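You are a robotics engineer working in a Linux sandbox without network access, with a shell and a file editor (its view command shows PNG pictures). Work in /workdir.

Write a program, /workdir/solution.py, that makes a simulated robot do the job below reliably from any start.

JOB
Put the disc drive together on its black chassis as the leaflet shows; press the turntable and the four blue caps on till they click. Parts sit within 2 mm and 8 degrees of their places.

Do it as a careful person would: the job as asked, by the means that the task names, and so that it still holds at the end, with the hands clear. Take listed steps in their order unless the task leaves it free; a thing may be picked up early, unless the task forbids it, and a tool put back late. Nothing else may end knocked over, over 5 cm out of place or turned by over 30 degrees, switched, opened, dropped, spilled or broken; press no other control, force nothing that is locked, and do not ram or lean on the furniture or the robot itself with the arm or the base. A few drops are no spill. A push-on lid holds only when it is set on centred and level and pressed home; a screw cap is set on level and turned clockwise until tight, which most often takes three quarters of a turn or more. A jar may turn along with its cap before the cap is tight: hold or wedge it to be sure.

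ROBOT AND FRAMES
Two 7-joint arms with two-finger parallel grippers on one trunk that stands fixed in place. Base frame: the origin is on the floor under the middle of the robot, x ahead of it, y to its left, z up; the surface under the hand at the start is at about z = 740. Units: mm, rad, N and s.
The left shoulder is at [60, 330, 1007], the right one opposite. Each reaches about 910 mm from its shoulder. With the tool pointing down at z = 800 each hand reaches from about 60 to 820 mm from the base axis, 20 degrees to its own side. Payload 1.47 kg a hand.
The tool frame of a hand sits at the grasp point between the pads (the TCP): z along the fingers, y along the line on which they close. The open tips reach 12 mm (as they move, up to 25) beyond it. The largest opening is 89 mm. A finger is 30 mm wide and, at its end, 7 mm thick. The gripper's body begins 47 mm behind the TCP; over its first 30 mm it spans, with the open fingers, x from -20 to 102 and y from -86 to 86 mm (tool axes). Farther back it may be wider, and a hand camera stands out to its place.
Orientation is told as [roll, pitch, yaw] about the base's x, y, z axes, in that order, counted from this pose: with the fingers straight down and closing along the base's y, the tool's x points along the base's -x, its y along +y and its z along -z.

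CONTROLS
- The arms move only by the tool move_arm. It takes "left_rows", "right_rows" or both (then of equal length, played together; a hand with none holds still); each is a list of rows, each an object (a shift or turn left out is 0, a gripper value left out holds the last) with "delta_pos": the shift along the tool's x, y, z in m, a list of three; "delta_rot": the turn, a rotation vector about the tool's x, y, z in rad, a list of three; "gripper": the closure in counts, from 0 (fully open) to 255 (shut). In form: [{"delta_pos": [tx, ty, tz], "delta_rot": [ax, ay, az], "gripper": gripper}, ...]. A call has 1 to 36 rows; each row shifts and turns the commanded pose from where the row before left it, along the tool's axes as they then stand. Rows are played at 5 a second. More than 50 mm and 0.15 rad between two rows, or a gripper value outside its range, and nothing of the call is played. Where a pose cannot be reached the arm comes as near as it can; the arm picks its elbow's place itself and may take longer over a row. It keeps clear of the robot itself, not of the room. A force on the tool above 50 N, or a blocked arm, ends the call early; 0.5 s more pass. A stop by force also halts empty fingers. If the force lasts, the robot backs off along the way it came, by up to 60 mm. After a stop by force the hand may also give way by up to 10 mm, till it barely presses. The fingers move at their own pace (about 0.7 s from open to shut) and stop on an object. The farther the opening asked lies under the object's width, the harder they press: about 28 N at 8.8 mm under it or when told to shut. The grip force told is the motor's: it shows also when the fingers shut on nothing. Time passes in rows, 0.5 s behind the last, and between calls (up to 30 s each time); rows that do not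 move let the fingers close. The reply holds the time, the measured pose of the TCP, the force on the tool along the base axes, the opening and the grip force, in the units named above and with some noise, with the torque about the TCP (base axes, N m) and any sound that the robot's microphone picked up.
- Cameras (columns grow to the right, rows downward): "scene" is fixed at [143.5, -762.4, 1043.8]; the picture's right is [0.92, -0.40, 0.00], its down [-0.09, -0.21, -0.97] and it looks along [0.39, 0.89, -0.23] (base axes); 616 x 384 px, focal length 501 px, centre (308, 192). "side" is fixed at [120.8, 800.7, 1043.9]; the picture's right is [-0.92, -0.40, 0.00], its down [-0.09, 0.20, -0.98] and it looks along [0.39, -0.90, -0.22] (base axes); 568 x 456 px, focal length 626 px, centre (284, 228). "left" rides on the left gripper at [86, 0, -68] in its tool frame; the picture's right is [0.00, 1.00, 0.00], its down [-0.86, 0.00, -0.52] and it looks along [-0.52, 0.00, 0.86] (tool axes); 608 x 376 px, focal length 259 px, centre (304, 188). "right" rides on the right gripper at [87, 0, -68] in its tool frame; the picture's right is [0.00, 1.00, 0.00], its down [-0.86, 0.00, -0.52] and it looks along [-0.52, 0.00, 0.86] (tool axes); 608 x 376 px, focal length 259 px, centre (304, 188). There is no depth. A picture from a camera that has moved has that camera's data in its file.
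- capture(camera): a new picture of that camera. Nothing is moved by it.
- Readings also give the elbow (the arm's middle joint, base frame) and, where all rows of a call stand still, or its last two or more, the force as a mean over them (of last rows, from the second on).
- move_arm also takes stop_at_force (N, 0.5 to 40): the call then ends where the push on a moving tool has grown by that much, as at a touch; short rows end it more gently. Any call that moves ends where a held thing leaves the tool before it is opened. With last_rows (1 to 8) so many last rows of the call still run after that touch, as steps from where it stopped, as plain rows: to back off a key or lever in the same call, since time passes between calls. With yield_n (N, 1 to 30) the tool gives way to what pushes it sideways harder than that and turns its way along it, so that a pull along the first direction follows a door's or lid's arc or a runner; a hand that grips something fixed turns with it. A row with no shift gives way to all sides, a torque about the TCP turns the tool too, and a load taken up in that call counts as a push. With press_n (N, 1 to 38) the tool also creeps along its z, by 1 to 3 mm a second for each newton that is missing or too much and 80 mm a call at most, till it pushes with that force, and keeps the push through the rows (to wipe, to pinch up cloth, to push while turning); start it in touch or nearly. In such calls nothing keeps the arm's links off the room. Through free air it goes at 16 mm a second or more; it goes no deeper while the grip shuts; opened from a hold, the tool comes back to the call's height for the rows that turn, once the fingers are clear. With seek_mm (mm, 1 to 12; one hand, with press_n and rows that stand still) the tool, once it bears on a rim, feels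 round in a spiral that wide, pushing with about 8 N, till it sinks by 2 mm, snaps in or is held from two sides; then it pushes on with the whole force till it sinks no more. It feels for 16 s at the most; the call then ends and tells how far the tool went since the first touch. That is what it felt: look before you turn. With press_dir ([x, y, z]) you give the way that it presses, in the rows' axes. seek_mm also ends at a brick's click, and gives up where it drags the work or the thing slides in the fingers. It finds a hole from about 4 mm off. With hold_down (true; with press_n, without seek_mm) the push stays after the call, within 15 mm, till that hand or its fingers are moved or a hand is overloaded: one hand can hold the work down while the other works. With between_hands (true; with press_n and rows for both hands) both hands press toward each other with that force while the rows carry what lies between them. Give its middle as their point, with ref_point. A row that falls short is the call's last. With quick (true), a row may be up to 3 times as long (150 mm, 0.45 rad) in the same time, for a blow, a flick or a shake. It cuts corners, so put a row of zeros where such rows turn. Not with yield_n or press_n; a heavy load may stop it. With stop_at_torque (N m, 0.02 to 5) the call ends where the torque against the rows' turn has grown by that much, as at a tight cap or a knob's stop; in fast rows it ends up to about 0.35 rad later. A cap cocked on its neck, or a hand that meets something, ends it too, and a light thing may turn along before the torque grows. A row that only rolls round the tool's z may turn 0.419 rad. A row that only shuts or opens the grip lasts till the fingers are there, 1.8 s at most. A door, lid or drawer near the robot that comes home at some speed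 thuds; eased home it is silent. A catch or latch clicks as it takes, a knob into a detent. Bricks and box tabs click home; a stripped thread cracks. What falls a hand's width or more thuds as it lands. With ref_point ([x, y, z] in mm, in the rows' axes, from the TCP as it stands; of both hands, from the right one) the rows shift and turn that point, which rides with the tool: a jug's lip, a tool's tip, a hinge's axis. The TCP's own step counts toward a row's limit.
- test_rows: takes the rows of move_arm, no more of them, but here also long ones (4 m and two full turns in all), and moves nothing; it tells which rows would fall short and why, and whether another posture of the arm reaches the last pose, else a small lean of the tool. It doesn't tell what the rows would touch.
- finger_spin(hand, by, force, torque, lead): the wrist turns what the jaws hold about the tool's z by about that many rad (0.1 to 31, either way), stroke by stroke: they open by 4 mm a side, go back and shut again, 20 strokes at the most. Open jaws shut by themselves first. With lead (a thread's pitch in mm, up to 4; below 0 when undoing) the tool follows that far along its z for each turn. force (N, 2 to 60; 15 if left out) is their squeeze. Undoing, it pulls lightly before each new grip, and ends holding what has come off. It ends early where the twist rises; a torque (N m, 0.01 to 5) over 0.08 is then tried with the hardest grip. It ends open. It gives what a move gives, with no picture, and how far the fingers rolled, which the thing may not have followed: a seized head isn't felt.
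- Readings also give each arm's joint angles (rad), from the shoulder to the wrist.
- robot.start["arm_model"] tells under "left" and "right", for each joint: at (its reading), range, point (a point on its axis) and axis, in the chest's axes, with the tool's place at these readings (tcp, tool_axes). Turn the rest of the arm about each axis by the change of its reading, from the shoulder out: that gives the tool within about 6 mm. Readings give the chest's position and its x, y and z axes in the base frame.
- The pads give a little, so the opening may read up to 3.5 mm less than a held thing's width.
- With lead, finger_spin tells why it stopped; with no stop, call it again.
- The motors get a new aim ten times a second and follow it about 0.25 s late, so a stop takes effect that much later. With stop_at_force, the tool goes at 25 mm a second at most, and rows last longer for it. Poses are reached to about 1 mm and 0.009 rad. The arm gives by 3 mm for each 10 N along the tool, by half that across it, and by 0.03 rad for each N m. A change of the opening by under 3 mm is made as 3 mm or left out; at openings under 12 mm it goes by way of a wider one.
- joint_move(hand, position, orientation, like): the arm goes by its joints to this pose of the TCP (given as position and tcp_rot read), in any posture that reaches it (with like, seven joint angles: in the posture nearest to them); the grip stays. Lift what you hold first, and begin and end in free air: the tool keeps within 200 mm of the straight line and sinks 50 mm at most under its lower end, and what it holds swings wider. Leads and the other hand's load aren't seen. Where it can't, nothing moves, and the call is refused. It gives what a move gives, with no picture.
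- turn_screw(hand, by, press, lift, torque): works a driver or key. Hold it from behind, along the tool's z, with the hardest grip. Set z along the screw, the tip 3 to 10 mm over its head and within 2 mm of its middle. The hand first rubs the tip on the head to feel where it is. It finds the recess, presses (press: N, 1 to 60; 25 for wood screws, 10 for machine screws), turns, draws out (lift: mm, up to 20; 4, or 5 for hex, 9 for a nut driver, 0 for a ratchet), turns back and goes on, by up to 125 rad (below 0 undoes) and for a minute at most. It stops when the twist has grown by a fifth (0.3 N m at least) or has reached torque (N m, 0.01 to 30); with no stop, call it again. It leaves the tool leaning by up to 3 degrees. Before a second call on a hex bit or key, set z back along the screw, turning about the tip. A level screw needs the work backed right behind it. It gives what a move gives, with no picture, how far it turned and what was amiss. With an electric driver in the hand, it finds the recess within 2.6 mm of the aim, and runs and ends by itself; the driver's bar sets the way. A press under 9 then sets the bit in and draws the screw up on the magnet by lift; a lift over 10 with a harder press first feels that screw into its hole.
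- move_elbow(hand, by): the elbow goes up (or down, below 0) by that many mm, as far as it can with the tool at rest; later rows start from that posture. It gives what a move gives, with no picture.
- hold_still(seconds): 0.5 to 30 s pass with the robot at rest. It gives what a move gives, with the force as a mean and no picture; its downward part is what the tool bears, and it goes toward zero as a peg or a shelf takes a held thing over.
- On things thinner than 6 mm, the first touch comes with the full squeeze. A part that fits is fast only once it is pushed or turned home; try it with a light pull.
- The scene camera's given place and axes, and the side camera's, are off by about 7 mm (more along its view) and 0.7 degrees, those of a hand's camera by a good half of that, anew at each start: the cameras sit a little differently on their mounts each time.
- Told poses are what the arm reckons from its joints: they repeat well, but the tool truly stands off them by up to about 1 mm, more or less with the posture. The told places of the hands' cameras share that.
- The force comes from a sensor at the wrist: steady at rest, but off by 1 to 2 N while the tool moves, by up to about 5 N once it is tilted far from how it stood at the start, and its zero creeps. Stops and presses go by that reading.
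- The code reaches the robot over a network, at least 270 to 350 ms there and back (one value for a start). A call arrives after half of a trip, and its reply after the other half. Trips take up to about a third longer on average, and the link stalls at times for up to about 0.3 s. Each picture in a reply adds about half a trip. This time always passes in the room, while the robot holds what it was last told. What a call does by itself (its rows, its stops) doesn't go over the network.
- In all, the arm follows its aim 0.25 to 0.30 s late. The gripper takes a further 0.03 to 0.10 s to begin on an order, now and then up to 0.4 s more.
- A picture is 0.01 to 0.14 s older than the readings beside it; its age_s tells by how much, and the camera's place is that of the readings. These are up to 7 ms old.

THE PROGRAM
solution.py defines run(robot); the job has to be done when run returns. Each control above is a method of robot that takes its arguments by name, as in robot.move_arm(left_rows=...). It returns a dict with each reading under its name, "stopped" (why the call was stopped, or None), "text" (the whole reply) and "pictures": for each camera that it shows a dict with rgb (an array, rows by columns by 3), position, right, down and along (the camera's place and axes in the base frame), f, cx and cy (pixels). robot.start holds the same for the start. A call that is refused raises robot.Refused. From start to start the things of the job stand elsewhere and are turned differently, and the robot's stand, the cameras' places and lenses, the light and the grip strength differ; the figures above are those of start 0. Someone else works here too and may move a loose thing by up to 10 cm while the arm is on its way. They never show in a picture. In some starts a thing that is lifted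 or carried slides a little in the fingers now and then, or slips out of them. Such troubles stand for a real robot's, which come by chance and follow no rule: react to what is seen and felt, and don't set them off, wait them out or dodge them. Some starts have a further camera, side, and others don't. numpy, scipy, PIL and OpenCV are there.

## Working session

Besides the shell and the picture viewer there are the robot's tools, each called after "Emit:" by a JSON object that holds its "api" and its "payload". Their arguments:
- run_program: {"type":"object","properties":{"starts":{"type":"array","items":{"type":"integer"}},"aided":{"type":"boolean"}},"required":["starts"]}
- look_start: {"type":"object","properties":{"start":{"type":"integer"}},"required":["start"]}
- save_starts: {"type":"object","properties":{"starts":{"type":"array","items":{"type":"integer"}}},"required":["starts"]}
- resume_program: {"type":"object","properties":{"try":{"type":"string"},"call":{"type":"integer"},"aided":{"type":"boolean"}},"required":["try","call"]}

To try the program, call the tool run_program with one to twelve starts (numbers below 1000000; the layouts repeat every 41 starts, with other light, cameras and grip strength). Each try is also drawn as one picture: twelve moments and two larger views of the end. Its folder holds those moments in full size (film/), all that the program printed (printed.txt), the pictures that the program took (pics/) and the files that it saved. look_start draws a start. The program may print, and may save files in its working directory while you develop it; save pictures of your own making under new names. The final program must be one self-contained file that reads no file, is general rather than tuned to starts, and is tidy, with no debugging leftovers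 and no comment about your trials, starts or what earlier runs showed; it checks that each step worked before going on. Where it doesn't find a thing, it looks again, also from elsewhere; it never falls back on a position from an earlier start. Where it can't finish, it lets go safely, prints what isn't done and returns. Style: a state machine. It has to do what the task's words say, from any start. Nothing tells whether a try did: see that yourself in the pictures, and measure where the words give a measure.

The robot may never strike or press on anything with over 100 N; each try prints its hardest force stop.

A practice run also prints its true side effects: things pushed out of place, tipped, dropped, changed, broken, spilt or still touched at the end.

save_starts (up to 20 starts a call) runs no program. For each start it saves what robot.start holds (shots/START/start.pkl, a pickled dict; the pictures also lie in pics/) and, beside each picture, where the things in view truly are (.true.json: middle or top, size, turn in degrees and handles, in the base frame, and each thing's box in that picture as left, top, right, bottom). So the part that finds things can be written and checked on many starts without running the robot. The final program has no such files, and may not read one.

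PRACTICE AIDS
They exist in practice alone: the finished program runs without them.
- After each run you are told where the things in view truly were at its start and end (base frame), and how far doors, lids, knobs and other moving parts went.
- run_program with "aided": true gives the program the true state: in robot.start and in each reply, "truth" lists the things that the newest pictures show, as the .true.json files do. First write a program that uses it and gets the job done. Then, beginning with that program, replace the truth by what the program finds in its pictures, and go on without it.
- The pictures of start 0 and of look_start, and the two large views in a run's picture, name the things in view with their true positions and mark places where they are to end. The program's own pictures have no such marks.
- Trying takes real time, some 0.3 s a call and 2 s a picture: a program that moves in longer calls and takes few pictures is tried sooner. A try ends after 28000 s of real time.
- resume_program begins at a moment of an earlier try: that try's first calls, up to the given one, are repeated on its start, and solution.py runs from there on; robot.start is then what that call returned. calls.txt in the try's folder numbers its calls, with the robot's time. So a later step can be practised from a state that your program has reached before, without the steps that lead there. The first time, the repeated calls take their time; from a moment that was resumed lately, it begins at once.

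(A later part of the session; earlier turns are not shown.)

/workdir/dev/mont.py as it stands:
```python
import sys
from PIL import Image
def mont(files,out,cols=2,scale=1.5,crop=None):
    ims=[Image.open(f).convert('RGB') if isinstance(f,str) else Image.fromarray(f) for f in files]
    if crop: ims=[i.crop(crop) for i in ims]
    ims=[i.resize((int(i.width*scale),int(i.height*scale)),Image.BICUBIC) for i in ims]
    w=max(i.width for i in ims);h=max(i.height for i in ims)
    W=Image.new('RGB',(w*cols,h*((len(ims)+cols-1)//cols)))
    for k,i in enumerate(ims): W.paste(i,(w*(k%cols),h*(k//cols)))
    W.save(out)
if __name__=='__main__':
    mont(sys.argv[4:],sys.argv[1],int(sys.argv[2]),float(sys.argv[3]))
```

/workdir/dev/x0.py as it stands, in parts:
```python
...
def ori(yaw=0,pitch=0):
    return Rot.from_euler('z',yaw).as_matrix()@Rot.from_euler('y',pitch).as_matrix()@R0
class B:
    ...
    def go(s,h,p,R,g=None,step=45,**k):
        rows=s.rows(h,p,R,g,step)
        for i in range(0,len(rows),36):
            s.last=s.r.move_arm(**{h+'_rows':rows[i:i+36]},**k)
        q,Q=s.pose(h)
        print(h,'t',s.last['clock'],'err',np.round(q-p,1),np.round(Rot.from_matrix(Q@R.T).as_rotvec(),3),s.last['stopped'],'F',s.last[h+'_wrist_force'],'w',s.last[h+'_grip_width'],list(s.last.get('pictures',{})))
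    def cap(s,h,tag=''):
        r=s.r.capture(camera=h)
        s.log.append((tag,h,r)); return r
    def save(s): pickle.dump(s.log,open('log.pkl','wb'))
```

View /tmp/a.png

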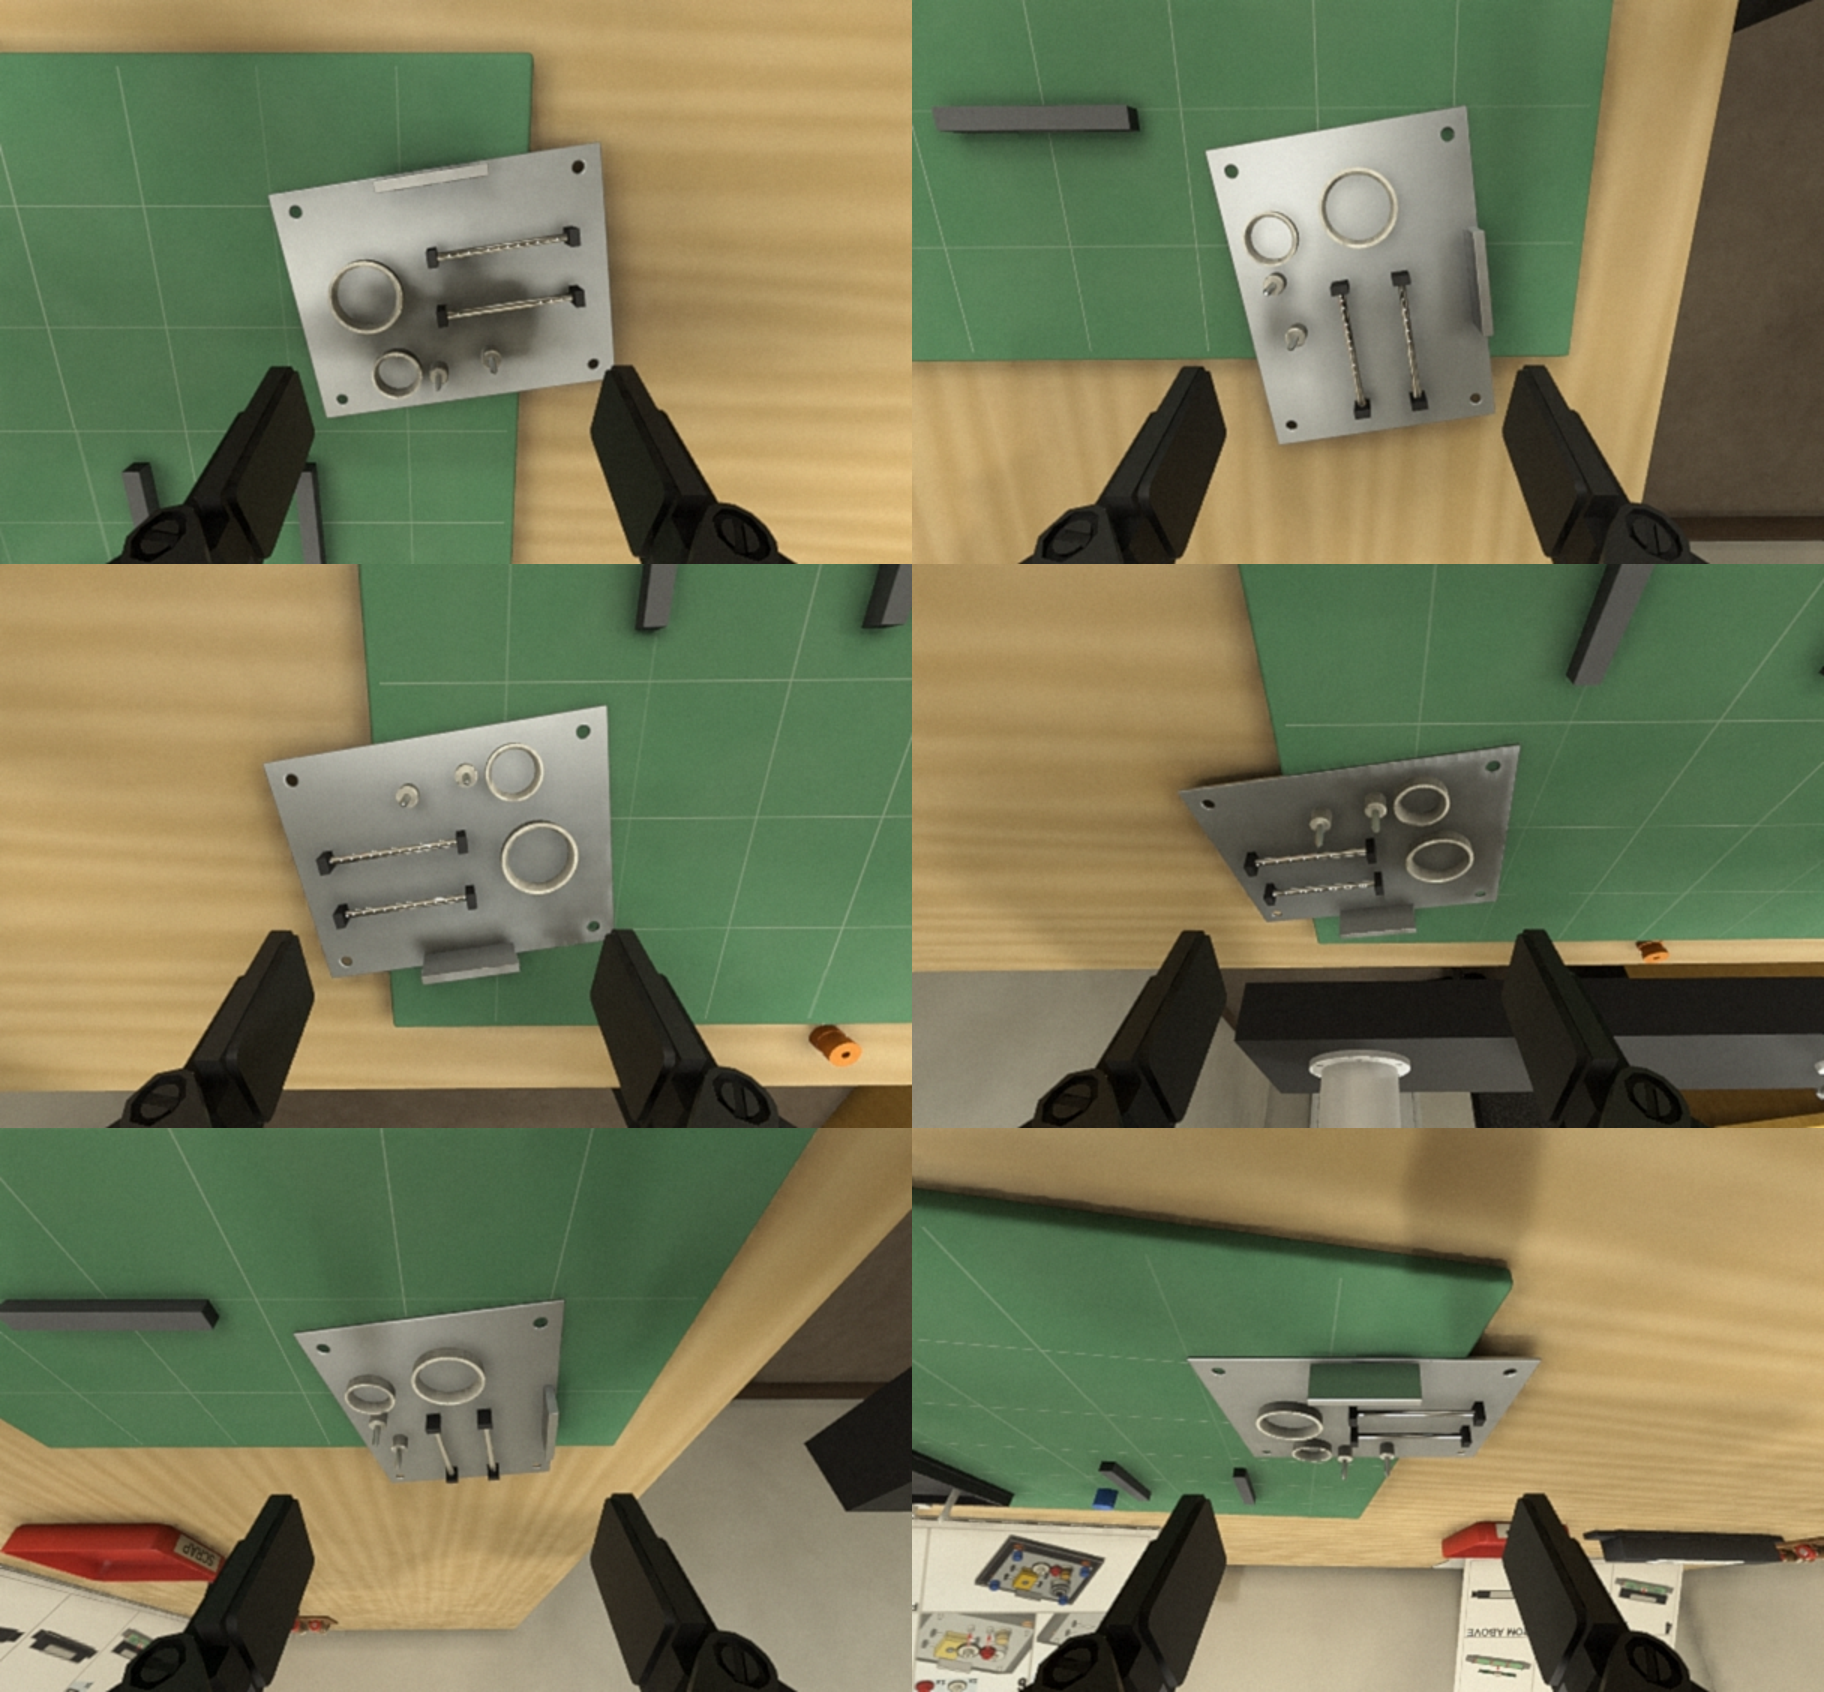

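View /tmp/b.png

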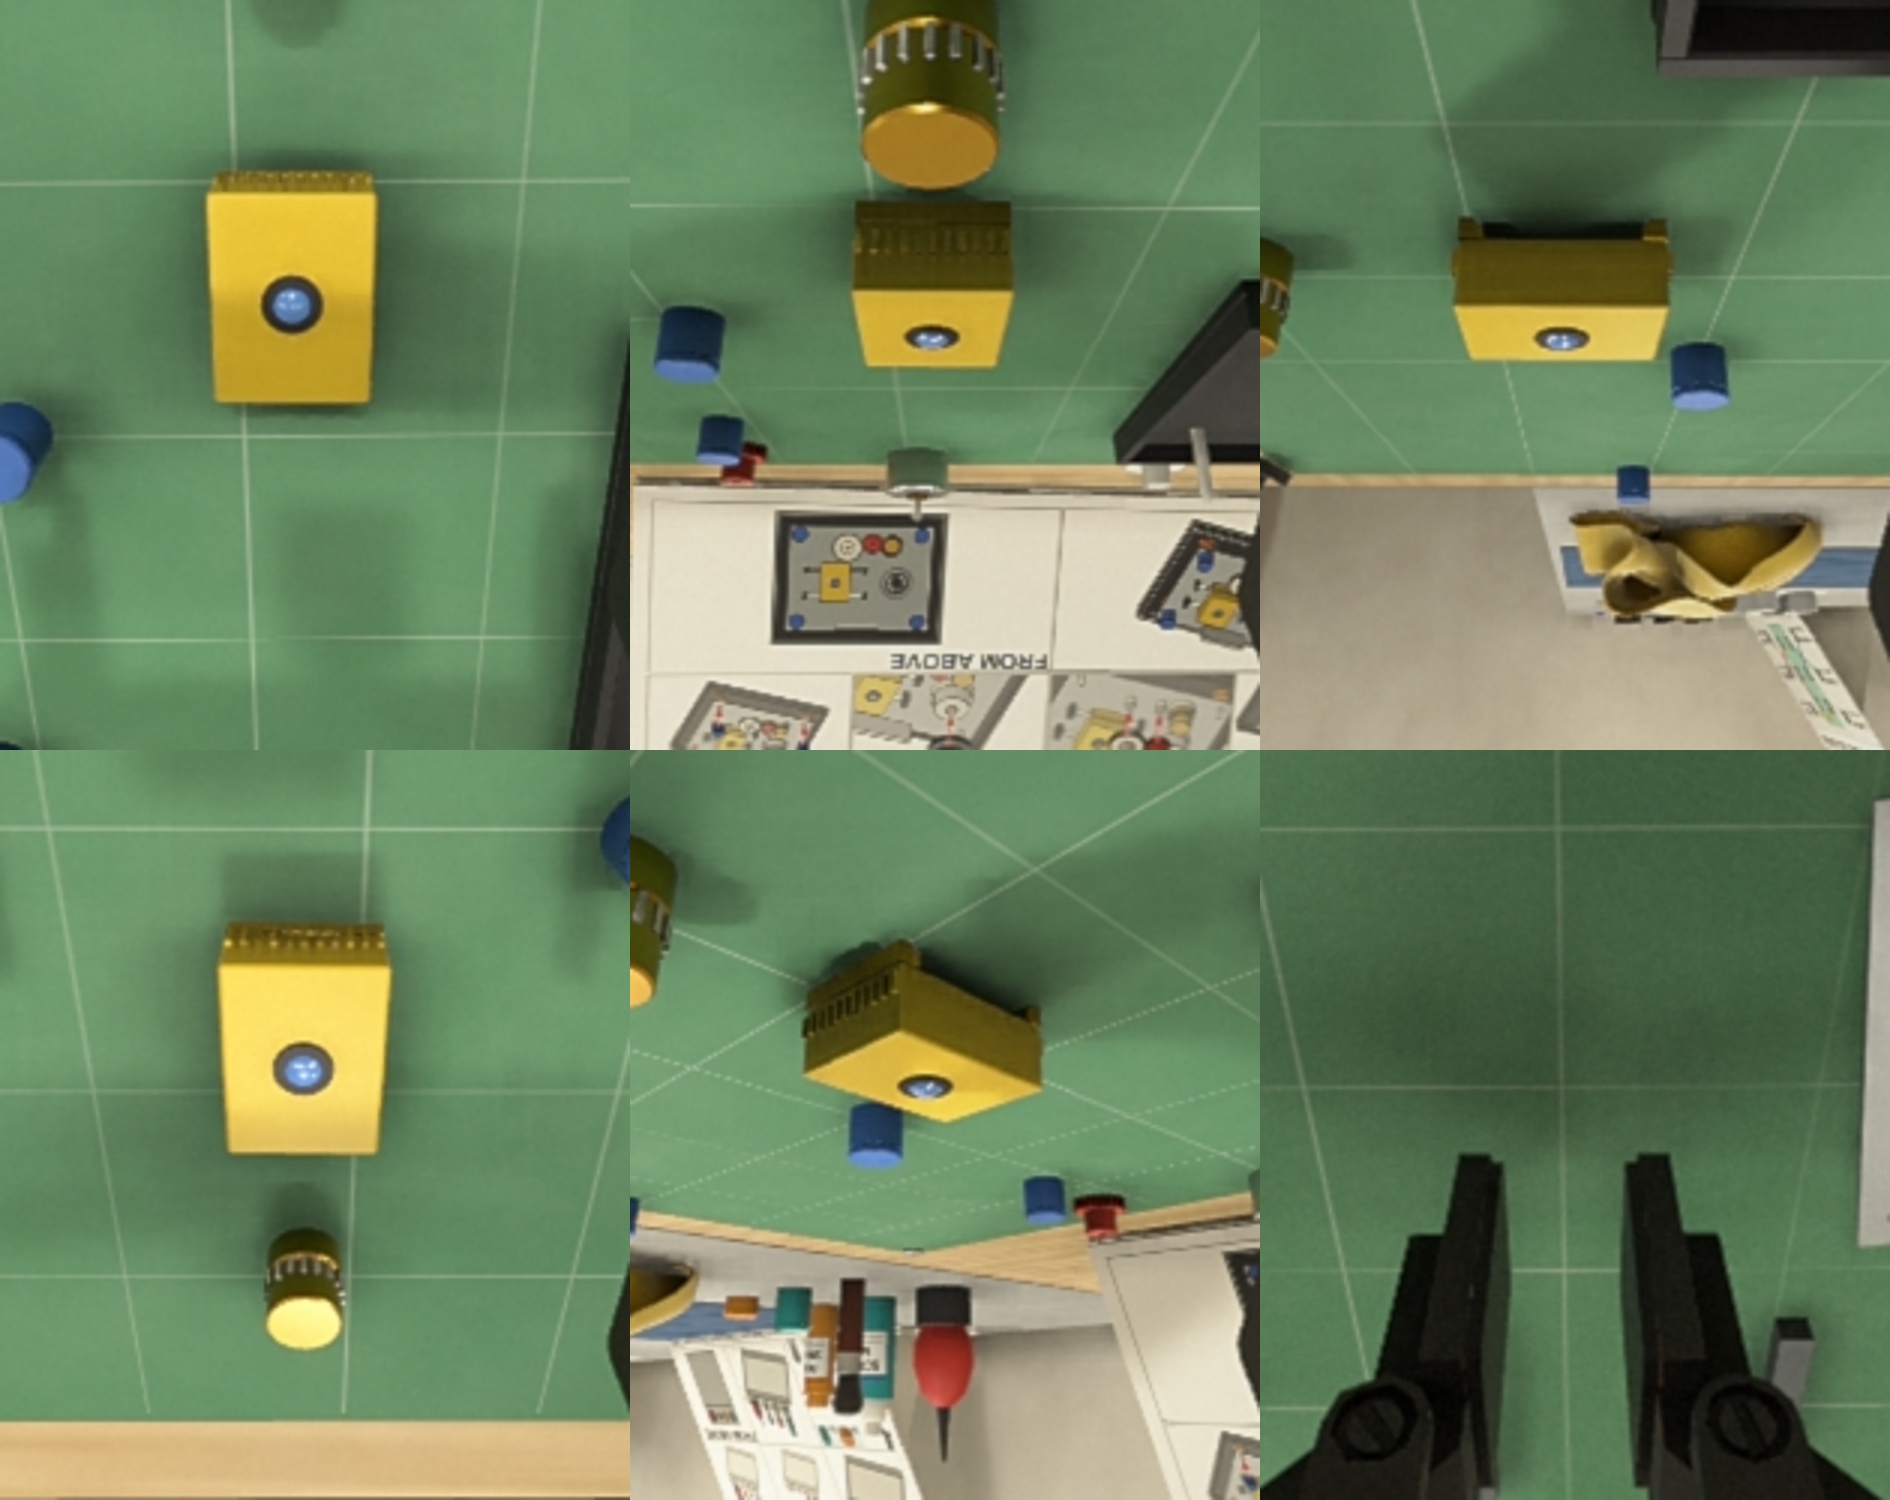

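```bash
cd /workdir
python3 - <<'E'
import json,glob
for s in (27,21):
    th={}
    for f in glob.glob(f'shots/{s}/pics/*.true.json'):
        for t in json.load(open(f))['things']: th[(t['name'],tuple(t['centre']))]=t
    for t in th.values(): print(s,t['name'],t['centre'],t['yaw'],t['tilt'])
E
cat dev/x0.py > solution.py; cat >> solution.py <<'E'
def run(robot):
    b=B(robot); T=time.time()
    b.go('right',[450,-200,850],ori(0))
    def show(t): print(t,b.last['clock'],b.last['right_position'],b.last['right_tcp_rot'])
    for i in range(3): b.last=robot.hold_still(seconds=0.5); show('hold')
    for i in range(4): b.last=robot.move_arm(right_rows=[dict(delta_pos=[0,0,0])]); show('zero')
    for i in range(8): b.last=robot.move_arm(right_rows=[dict(delta_pos=[0,0.0002,0])]); show('y+.2')
    for i in range(5): b.last=robot.move_arm(right_rows=[dict(delta_pos=[0,-0.0005,0])]); show('y-.5')
    for i in range(5): b.last=robot.move_arm(right_rows=[dict(delta_pos=[0,0,0.002])]); show('z2')
    for i in range(6): b.last=robot.move_arm(right_rows=[dict(delta_pos=[0,0,0.01*(-1)**i])]); show('z10')
    for i in range(4): b.last=robot.move_arm(right_rows=[dict(delta_pos=[0,0,0.005*(-1)**i])]*4+[{}]*3); show('z20+still')
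    for i in range(4): b.last=robot.move_arm(right_rows=[dict(delta_pos=[0,0,0.005*(-1)**i])]*4,stop_at_force=5); show('z20 guard')
    def view(h,tgt,yaw,pitch,d,tag,g=None):
        R=ori(yaw,pitch); c=np.array([86,0,-68.]); al=np.array([-.52,0,.855])
        b.go(h,np.array(tgt)-R@(c+al*d),R,g); b.cap(h,tag)
    b.go('left',[450,330,1000],ori(0),0)
    th=robot.start['truth']
    for t in th:
        if t.get('tilt',0)>60 or t['name'] in('turntable','small gear','large gear','spindle motor'):
            c=np.array(t['centre']); h='left' if c[1]>0 else 'right'; s=1 if h=='left' else -1
            b.go(h,c+[0,0,120],ori(0))
            for yaw,pitch,d in [(0,0.1,125),(0,-0.55,145),(s*1.3,-0.3,135)]:
                view(h,c,yaw,pitch,d,t['name'])
            b.go(h,c+[0,0,120],ori(0))
            b.go(h,[450,330*s,950],ori(0))
    for p in ([680,-100,830],[700,-100,850],[690,-20,830]):
        b.go('right',p,ori(0,-0.5)); b.cap('right','leaflet')
    b.save(); print('time',time.time()-T)
E
```

```text
27 rubber damper [623.0, 116.0, 754.0] 105.0 0
27 rubber damper [507.0, 146.0, 754.0] -54.0 0
27 rubber damper [437.0, 65.0, 754.0] 126.0 0
27 rubber damper [430.0, 27.0, 754.0] -90.0 0
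27 steel deck [428.0, 264.0, 758.0] 28.0 0
27 spindle motor [400.0, -39.0, 760.0] 97.0 0
27 feed motor [715.0, -246.0, 748.0] -89.0 92
27 small gear [401.0, 127.0, 754.0] -177.0 0
27 large gear [482.0, -97.0, 754.0] 178.0 0
27 laser sled [394.0, -237.0, 756.0] -120.0 0
27 retaining cap [465.0, 110.0, 754.0] 127.0 0
27 retaining cap [481.0, -234.0, 754.0] -77.0 0
27 retaining cap [706.0, -208.0, 747.0] 95.0 87
27 retaining cap [691.0, -128.0, 754.0] -135.0 0
27 turntable [679.0, -330.0, 755.0] -114.0 6
27 green antistatic board [541.0, 0.0, 747.0] -90.0 0
21 rubber damper [572.0, 108.0, 754.0] 5.0 0
21 rubber damper [450.0, -89.0, 754.0] -24.0 0
21 rubber damper [413.0, 187.0, 754.0] -54.0 0
21 rubber damper [685.0, 169.0, 754.0] -62.0 0
21 steel deck [464.0, 335.0, 758.0] 93.0 0
21 spindle motor [364.0, -189.0, 752.0] -90.0 90
21 feed motor [469.0, -261.0, 757.0] 19.0 0
21 small gear [377.0, -54.0, 746.0] -75.0 0
21 large gear [702.0, -179.0, 752.0] -104.0 33
21 laser sled [588.0, -360.0, 753.0] 118.0 13
21 retaining cap [706.0, -234.0, 747.0] 82.0 87
21 retaining cap [686.0, -303.0, 754.0] -128.0 0
21 retaining cap [372.0, -246.0, 747.0] -90.0 87
21 retaining cap [400.0, 55.0, 754.0] 9.0 0
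21 turntable [699.0, -74.0, 753.0] 84.0 32
21 green antistatic board [541.0, 0.0, 747.0] -90.0 0
```

Emit:
{"api": "run_program", "payload": {"starts": [27], "aided": true}}

```text
start 27: the program ran to its end; ended at 161 s after 101 calls; force stops 0; side effects: none; picture: runs/006_start27/film.png
truly, at the start (base frame, mm): rubber damper middle [623.0, 116.0, 754.0], turned 105.0 degrees; rubber damper middle [507.0, 146.0, 754.0], turned -54.0 degrees; rubber damper middle [437.0, 65.0, 754.0], turned 126.0 degrees; rubber damper middle [430.0, 27.0, 754.0], turned -90.0 degrees; steel deck middle [428.0, 264.0, 758.0], turned 28.0 degrees; spindle motor middle [400.0, -39.0, 760.0], turned 97.0 degrees; feed motor middle [715.0, -246.0, 748.0], turned -89.0 degrees; small gear middle [401.0, 127.0, 754.0], turned -177.0 degrees; large gear middle [482.0, -97.0, 754.0], turned 178.0 degrees; laser sled middle [394.0, -237.0, 756.0], turned -120.0 degrees; retaining cap middle [465.0, 110.0, 754.0], turned 127.0 degrees; retaining cap middle [481.0, -234.0, 754.0], turned -77.0 degrees; retaining cap middle [706.0, -208.0, 747.0], turned 95.0 degrees; retaining cap middle [691.0, -128.0, 754.0], turned -135.0 degrees; turntable middle [679.0, -330.0, 755.0], turned -114.0 degrees; green antistatic board middle [541.0, 0.0, 747.0], turned -90.0 degrees
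truly, at the end (base frame, mm): rubber damper middle [623.0, 116.0, 754.0], turned 105.0 degrees; rubber damper middle [507.0, 146.0, 754.0], turned -54.0 degrees; rubber damper middle [437.0, 65.0, 754.0], turned 126.0 degrees; rubber damper middle [430.0, 27.0, 754.0], turned -90.0 degrees; steel deck middle [428.0, 264.0, 758.0], turned 28.0 degrees; spindle motor middle [400.0, -39.0, 760.0], turned 97.0 degrees; feed motor middle [715.0, -246.0, 748.0], turned -89.0 degrees; small gear middle [401.0, 127.0, 754.0], turned -177.0 degrees; large gear middle [482.0, -97.0, 754.0], turned 178.0 degrees; laser sled middle [394.0, -237.0, 756.0], turned -120.0 degrees; retaining cap middle [465.0, 110.0, 754.0], turned 127.0 degrees; retaining cap middle [481.0, -234.0, 754.0], turned -77.0 degrees; retaining cap middle [706.0, -208.0, 747.0], turned 95.0 degrees; retaining cap middle [691.0, -128.0, 754.0], turned -135.0 degrees; turntable middle [679.0, -330.0, 755.0], turned -114.0 degrees; drive chassis middle [581.0, 0.0, 761.0], turned -90.0 degrees
4, 0.6, 0.0] w 88.8 []
left t 91.5 err [ 1.5  1.9 -0.4] [0.002 0.002 0.002] None F [0.0, 0.2, 0.2] w 88.8 []
left t 92.9 err [-0.6 -0.1 -0.2] [ 0.003 -0.002 -0.002] None F [0.2, 0.2, -0.2] w 88.8 []
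left t 95.6 err [ 0.1 -0.7  1. ] [-0.004 -0.003  0.004] None F [0.0, -0.1, -0.4] w 88.8 []
left t 99.1 err [ 0.2  0.2 -0.7] [-0.002  0.001 -0.003] None F [0.3, 0.2, -0.1] w 88.8 []
left t 102.6 err [-0.5 -0.3  0.5] [ 0.005 -0.004  0.002] None F [-0.2, 0.1, 0.3] w 88.8 []
left t 105.3 err [ 0.5 -0.7 -0.9] [-0.     0.002  0.004] None F [0.0, -0.5, 0.0] w 88.8 []
right t 107.4 err [ 0.1  0.4 -0.3] [0.    0.002 0.   ] None F [0.2, 0.2, -0.3] w 88.8 []
right t 108.7 err [-1.3  1.  -0.3] [-0.003  0.005  0.003] None F [-0.7, 0.8, -0.4] w 88.8 []
right t 111.3 err [ 0.1 -1.4  0. ] [ 0.004 -0.007 -0.006] None F [0.1, 0.2, -0.3] w 88.8 []
right t 114.8 err [ 0.1  0.9 -0.3] [-0.005  0.002  0.004] None F [-0.3, 0.5, 0.0] w 88.8 []
right t 118.2 err [ 0.6 -0.7 -0.2] [0.005 0.005 0.002] None F [0.0, 0.2, -0.5] w 88.8 []
right t 121.2 err [-1.2  1.   0.1] [-0.003 -0.002 -0.002] None F [0.4, 0.6, -0.3] w 88.8 []
right t 124.2 err [-0.1 -2.1  1.2] [-0.002 -0.002 -0.002] None F [0.0, 0.1, -0.2] w 88.8 []
right t 125.6 err [-0.3  1.5 -0.5] [0.004 0.001 0.001] None F [-0.1, 0.6, -0.4] w 88.8 []
right t 128.0 err [ 0.9 -1.7  0.7] [ 0.    -0.003  0.001] None F [0.9, 0.1, 0.3] w 88.8 []
right t 131.8 err [-0.9  1.1 -0.4] [-0.003  0.004 -0.005] None F [-0.2, 0.2, 0.0] w 88.8 []
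right t 136.0 err [-0.2  0.2 -0.6] [0.002 0.002 0.004] None F [-0.3, 0.3, -0.3] w 88.8 []
right t 138.4 err [-0.1 -0.1 -0.3] [ 0.002 -0.002  0.003] None F [0.5, 0.1, -0.2] w 88.8 []
right t 140.5 err [ 0.3 -0.7  1. ] [-0.003  0.003 -0.002] None F [0.0, 0.3, -0.1] w 88.8 []
right t 141.9 err [ 0.2  1.4 -0.6] [-0.003 -0.006 -0.002] None F [-0.4, 0.4, -0.2] w 88.8 []
right t 144.4 err [ 0.8 -1.3 -0.1] [0.006 0.002 0.001] None F [0.1, 0.2, -0.4] w 88.8 []
right t 148.0 err [-0.6  0.4 -0.5] [-0.005  0.002  0.002] None F [-0.4, 0.0, -0.2] w 88.8 []
right t 151.5 err [-0.2 -0.7  0.1] [ 0.005 -0.005  0.005] None F [0.0, -0.1, -0.4] w 88.8 []
right t 153.6 err [0.8 1.3 0.3] [-0.007 -0.002 -0.009] None F [-0.1, -0.5, -0.4] w 88.8 []
right t 156.1 err [-1.8  1.3 -0.1] [0.    0.013 0.   ] None F [0.1, -0.3, -0.1] w 88.8 []
right t 157.8 err [0.  0.5 0.1] [0.004 0.001 0.002] None F [0.0, 0.2, -0.3] w 88.8 []
right t 159.9 err [-0.7  0.2 -0.2] [-0.003 -0.008  0.008] None F [0.0, -0.2, -0.5] w 88.8 []
time 101.34667825698853
```

```bash
cd /workdir; head -42 runs/006_start27/printed.txt | cut -c1-100; python3 - <<'E'
import sys,glob,pickle; sys.path.insert(0,'dev')
from mont import mont
L=pickle.load(open('runs/006_start27/log.pkl','rb'))
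print([t for t,h,r in L])
mont([r['pictures'][h]['rgb'][::-1,::-1].copy() for tag,h,r in L if tag!='leaflet'],'/tmp/a.png',6,3,(254,138,354,238))
mont([r['pictures'][h]['rgb'][::-1,::-1].copy() for tag,h,r in L if tag=='leaflet'],'/tmp/b.png',2,1.5)
E
```

```text
right t 1.9 err [ 0.  -1.   0.6] [0.    0.005 0.   ] None F [0.1, 0.3, 0.1] w 88.8 []
hold 3.3 [450.4, -200.5, 850.3] [0.002, 0.002, 0.002]
hold 4.7 [450.4, -200.5, 850.3] [0.002, 0.002, 0.002]
hold 6.1 [450.4, -200.5, 850.3] [0.002, 0.002, 0.002]
zero 7.2 [450.4, -200.5, 850.3] [0.002, 0.002, 0.002]
zero 8.4 [450.4, -200.5, 850.3] [0.002, 0.002, 0.002]
zero 9.5 [450.4, -200.5, 850.3] [0.002, 0.002, 0.002]
zero 10.6 [450.4, -200.5, 850.3] [0.002, 0.002, 0.002]
y+.2 11.7 [450.5, -200.6, 850.3] [0.002, 0.002, 0.002]
y+.2 12.8 [450.4, -200.6, 850.3] [0.0, 0.002, 0.002]
y+.2 13.9 [450.4, -200.6, 850.3] [0.002, 0.002, 0.002]
y+.2 15.1 [450.4, -200.6, 850.3] [0.002, 0.002, 0.002]
y+.2 16.2 [450.2, -199.0, 850.2] [0.0, 0.002, 0.0]
y+.2 17.3 [450.2, -199.0, 850.2] [0.002, 0.002, 0.0]
y+.2 18.4 [450.2, -199.0, 850.2] [0.002, 0.002, 0.0]
y+.2 19.5 [450.2, -199.0, 850.2] [0.002, 0.002, 0.002]
y-.5 20.7 [450.2, -199.0, 850.2] [0.002, 0.002, 0.002]
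y-.5 21.9 [450.4, -200.4, 850.4] [0.002, 0.002, 0.0]
y-.5 22.9 [450.4, -199.7, 850.5] [0.002, 0.002, 0.002]
y-.5 24.1 [450.3, -201.0, 850.5] [0.002, 0.002, 0.002]
y-.5 25.2 [450.4, -201.1, 850.5] [0.002, 0.002, 0.002]
z2 26.4 [450.7, -201.0, 848.6] [0.0, 0.002, 0.002]
z2 27.5 [450.2, -200.8, 846.5] [0.002, 0.002, 0.0]
z2 28.6 [450.3, -201.4, 844.2] [0.0, 0.002, 0.0]
z2 29.7 [450.3, -201.3, 842.2] [0.0, 0.002, 0.0]
z2 30.9 [450.4, -201.1, 840.4] [0.002, 0.002, 0.002]
z10 32.0 [450.4, -201.7, 830.0] [0.0, 0.003, 0.0]
z10 33.1 [450.4, -201.4, 839.9] [0.0, 0.002, 0.0]
z10 34.1 [450.5, -201.5, 830.2] [0.0, 0.003, 0.0]
z10 35.2 [450.3, -201.2, 840.0] [0.0, 0.0, 0.002]
z10 36.3 [449.8, -201.6, 830.1] [0.0, 0.003, 0.002]
z10 37.4 [450.6, -201.4, 840.8] [0.0, 0.002, 0.0]
z20+still 39.8 [450.3, -201.8, 820.3] [0.0, 0.002, 0.0]
z20+still 42.0 [450.4, -201.3, 840.0] [0.0, 0.002, 0.002]
z20+still 44.4 [450.2, -201.4, 820.5] [0.0, 0.002, 0.0]
z20+still 46.8 [450.1, -201.3, 840.6] [0.002, 0.002, 0.002]
z20 guard 48.6 [450.1, -201.4, 819.9] [0.002, 0.003, 0.002]
z20 guard 50.3 [450.4, -201.0, 840.2] [0.0, 0.002, 0.002]
z20 guard 51.9 [449.8, -201.1, 819.9] [0.0, 0.002, 0.002]
z20 guard 53.6 [450.5, -200.9, 840.0] [0.002, 0.002, 0.002]
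left t 56.7 err [-0.4 -0.5  0.1] [-0.002 -0.002 -0.002] None F [0.6, -0.2, -0.1] w 88.8 []
right t 58.6 err [-0.3  0.5  0. ] [-0.007 -0.005 -0.   ] None F [-0.3, 0.6, -0.2] w 88.8 []
['spindle motor', 'spindle motor', 'spindle motor', 'feed motor', 'feed motor', 'feed motor', 'small gear', 'small gear', 'small gear', 'large gear', 'large gear', 'large gear', 'retaining cap', 'retaining cap', 'retaining cap', 'turntable', 'turntable', 'turntable', 'leaflet', 'leaflet', 'leaflet']
```

View /tmp/a.png

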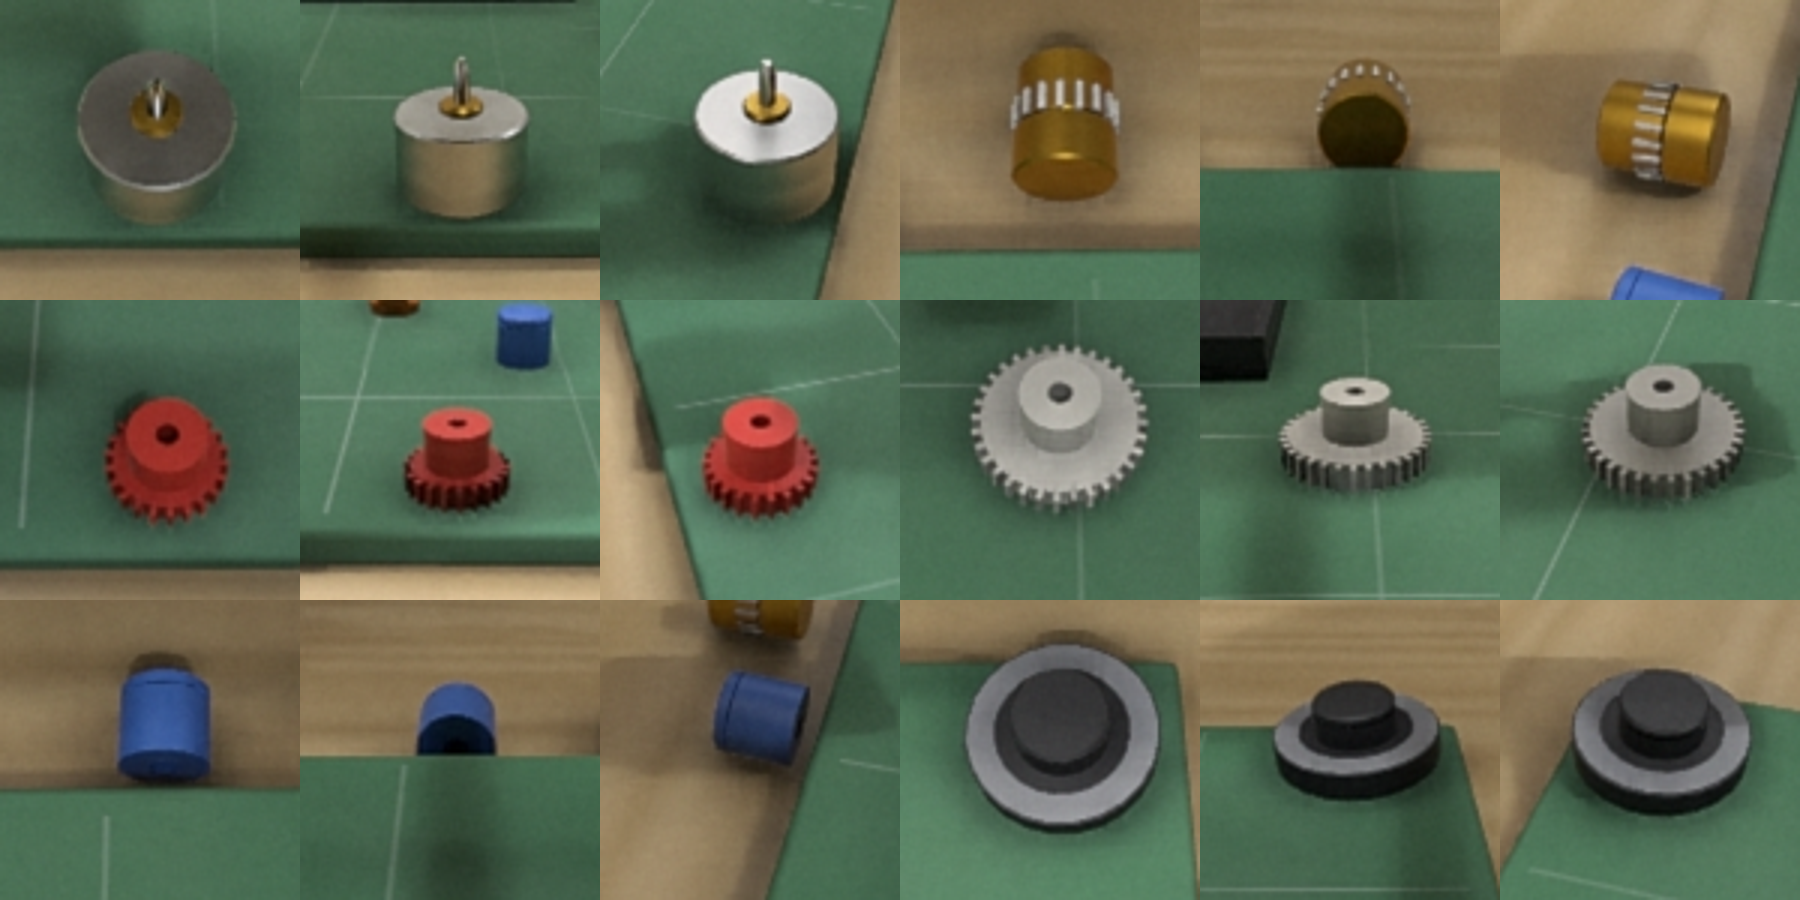

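View /tmp/b.png

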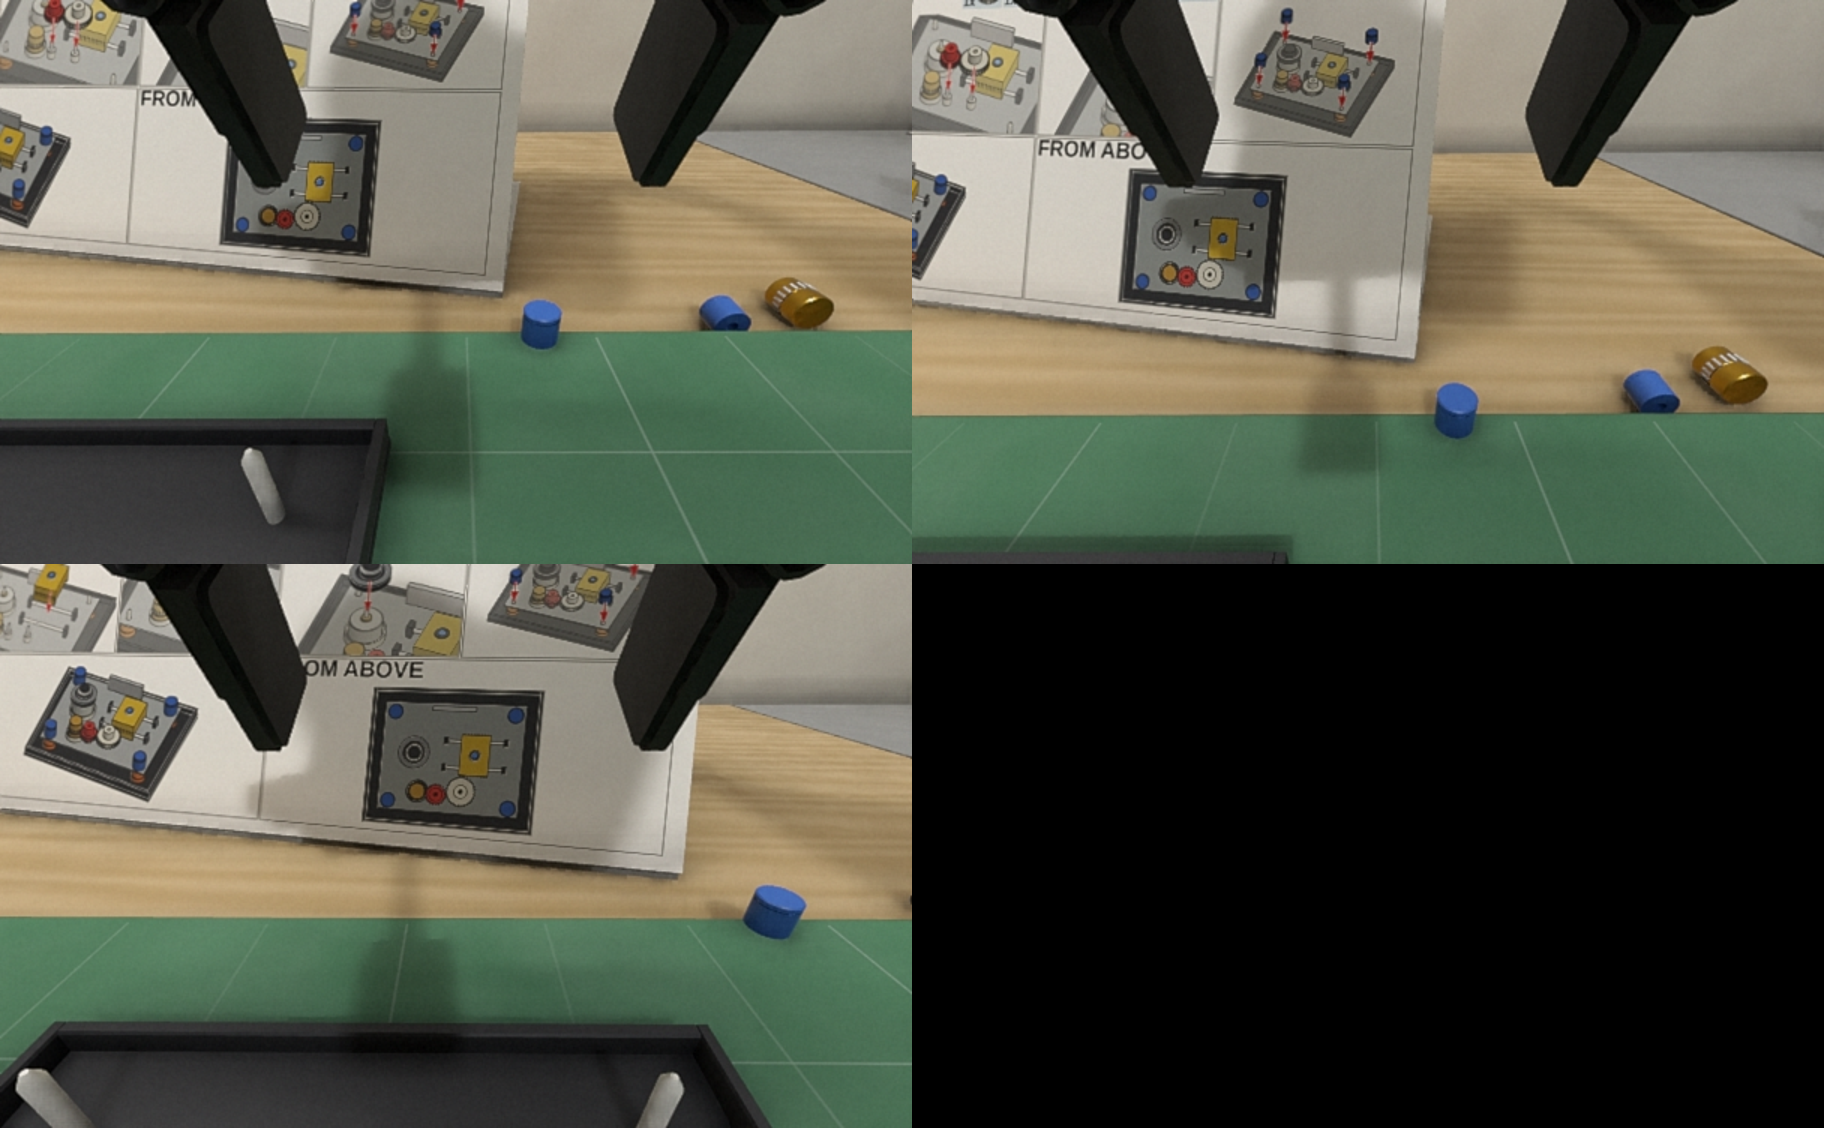

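```bash
cd /workdir
mkdir -p src; cat > src/a_head.py <<'E'
"""Assembles the disc drive: a state machine over model-based hand-camera vision and guarded moves.

Lengths are in mm, angles in rad, forces in N. Poses are 4 x 4 matrices in the base frame.
"""
import itertools
from dataclasses import dataclass, field

import cv2
import numpy as np
from scipy import ndimage
from scipy.spatial.transform import Rotation

# ---------------------------------------------------------------- poses

X, Y, Z = np.eye(3)


def unit(v):
    return v / np.maximum(np.linalg.norm(v, axis=-1, keepdims=True), 1e-9)


def turn(vector):
    return Rotation.from_rotvec(vector).as_matrix()


def turn_vector(matrix):
    return Rotation.from_matrix(matrix).as_rotvec()


def pose(place=(0, 0, 0), axes=np.eye(3)):
    matrix = np.eye(4)
    matrix[:3, :3], matrix[:3, 3] = axes, place
    return matrix


def inverse(frame):
    return pose(-frame[:3, :3].T @ frame[:3, 3], frame[:3, :3].T)


def apply(frame, points):
    return np.asarray(points, float) @ frame[:3, :3].T + frame[:3, 3]


def shifted(frame, by):
    return pose(frame[:3, 3] + by, frame[:3, :3])


def nudged(frame, step):
    """The frame shifted by step[:3] and turned about its origin by step[3:], along the outer axes."""
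    return pose(frame[:3, 3] + step[:3], turn(step[3:]) @ frame[:3, :3])


def difference(frame, origin):
    """The step that nudges origin onto frame."""
    return np.r_[frame[:3, 3] - origin[:3, 3], turn_vector(frame[:3, :3] @ origin[:3, :3].T)]


def heading(angle):
    return np.array([np.cos(angle), np.sin(angle), 0.0])


def bearing(vector):
    return np.arctan2(vector[1], vector[0])


def wrap(angle, period=2 * np.pi):
    return (angle + period / 2) % period - period / 2


def angle_between(a, b):
    return np.arccos(np.clip(unit(a) @ unit(b), -1, 1))


def tipped_to(axis):
    """The least turn that takes the vertical to this axis."""
    normal = np.cross(Z, axis)
    return turn((unit(normal) if np.linalg.norm(normal) > 1e-6 else X) * angle_between(Z, axis))


def tool_axes(yaw, lean=0.0):
    """Fingers down, turned by yaw; a lean above 0 points them away from the camera's side."""
    return turn(Z * yaw) @ turn(-Y * lean) @ np.diag([-1.0, 1.0, -1.0])

E
cat > dev/ortho.py <<'E'
import numpy as np, cv2
def ortho(p,centre,yaw,z,size,s=6):
    R=np.array([p['right'],p['down'],p['along']]);C=np.array(p['position'])
    xs=np.arange(-size[0]/2,size[0]/2,1/s);ys=np.arange(size[1]/2,-size[1]/2,-1/s)
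    gx,gy=np.meshgrid(xs,ys);c,sn=np.cos(yaw),np.sin(yaw)
    P=np.stack([centre[0]+c*gx-sn*gy,centre[1]+sn*gx+c*gy,np.full_like(gx,z)],-1)
    q=(P-C)@R.T
    im=cv2.remap(p['rgb'],(p['f']*q[...,0]/q[...,2]+p['cx']-.5).astype('f4'),(p['f']*q[...,1]/q[...,2]+p['cy']-.5).astype('f4'),cv2.INTER_CUBIC)
    return im
E
python3 - <<'E'
import sys,glob,pickle; sys.path.insert(0,'dev')
import numpy as np, cv2
from scipy.spatial.transform import Rotation as Rot
from mont import mont
R0=np.diag([-1.,1,-1])
for s in range(0,6):
    d=pickle.load(open(f'shots/{s}/start.pkl','rb'))
    for h in('left','right'):
        p=d['pictures'][h];R=Rot.from_euler('xyz',d[h+'_tcp_rot']).as_matrix()@R0
        print(s,h,np.round(R.T@(p['position']-d[h+'_position']),1),np.round(R.T@p['along'],4),np.round(R.T@p['right'],4))
L=pickle.load(open('runs/005_start0/log.pkl','rb'))
g=lambda t:[r['pictures'][h] for tag,h,r in L if tag==t]
p=g('deck')[0]
im=cv2.resize(p['rgb'],None,fx=3,fy=3,interpolation=cv2.INTER_CUBIC)[240:900,500:1300]
f=g('fingers')[0]['rgb'][236:376,100:240]
f=cv2.resize((255*(f/255.)**0.55).astype('u1'),None,fx=660/140,fy=660/140,interpolation=cv2.INTER_CUBIC)
cv2.imwrite('/tmp/a.png',np.hstack([im,f])[...,::-1])
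E
```

```text
0 left [ 85.5  -0.1 -67.8] [-5.177e-01 -4.000e-04  8.555e-01] [0.0012 1.     0.0013]
0 right [ 87.   -0.3 -68.4] [-0.5181 -0.0012  0.8553] [5.0e-04 1.0e+00 1.8e-03]
1 left [ 87.2   0.6 -68.2] [-0.5177  0.0015  0.8555] [-0.0012  1.     -0.0024]
1 right [ 86.5  -0.1 -68.1] [-0.5177  0.001   0.8555] [-1.0e-04  1.0e+00 -1.2e-03]
2 left [ 86.9   1.2 -67.5] [-5.182e-01 -6.000e-04  8.553e-01] [5.e-04 1.e+00 1.e-03]
2 right [ 86.2   0.  -68.6] [-5.171e-01  7.000e-04  8.559e-01] [2.1e-03 1.0e+00 4.0e-04]
3 left [ 87.6   0.3 -68.1] [-0.5182  0.0028  0.8552] [ 0.0019  1.     -0.0019]
3 right [ 86.2   0.2 -68.3] [-0.5177  0.0028  0.8556] [ 0.0021  1.     -0.0019]
4 left [ 87.2  -0.8 -67.8] [-5.168e-01 -6.000e-04  8.561e-01] [-0.0012  1.      0.    ]
4 right [ 86.7   0.2 -68.6] [-5.17e-01  6.00e-04  8.56e-01] [ 6.e-04  1.e+00 -3.e-04]
5 left [ 86.6  -1.2 -67.7] [-5.166e-01  1.000e-04  8.563e-01] [-1.e-04  1.e+00 -2.e-04]
5 right [ 86.9   0.4 -68.4] [-5.168e-01 -5.000e-04  8.561e-01] [-5.e-04  1.e+00  3.e-04]
```

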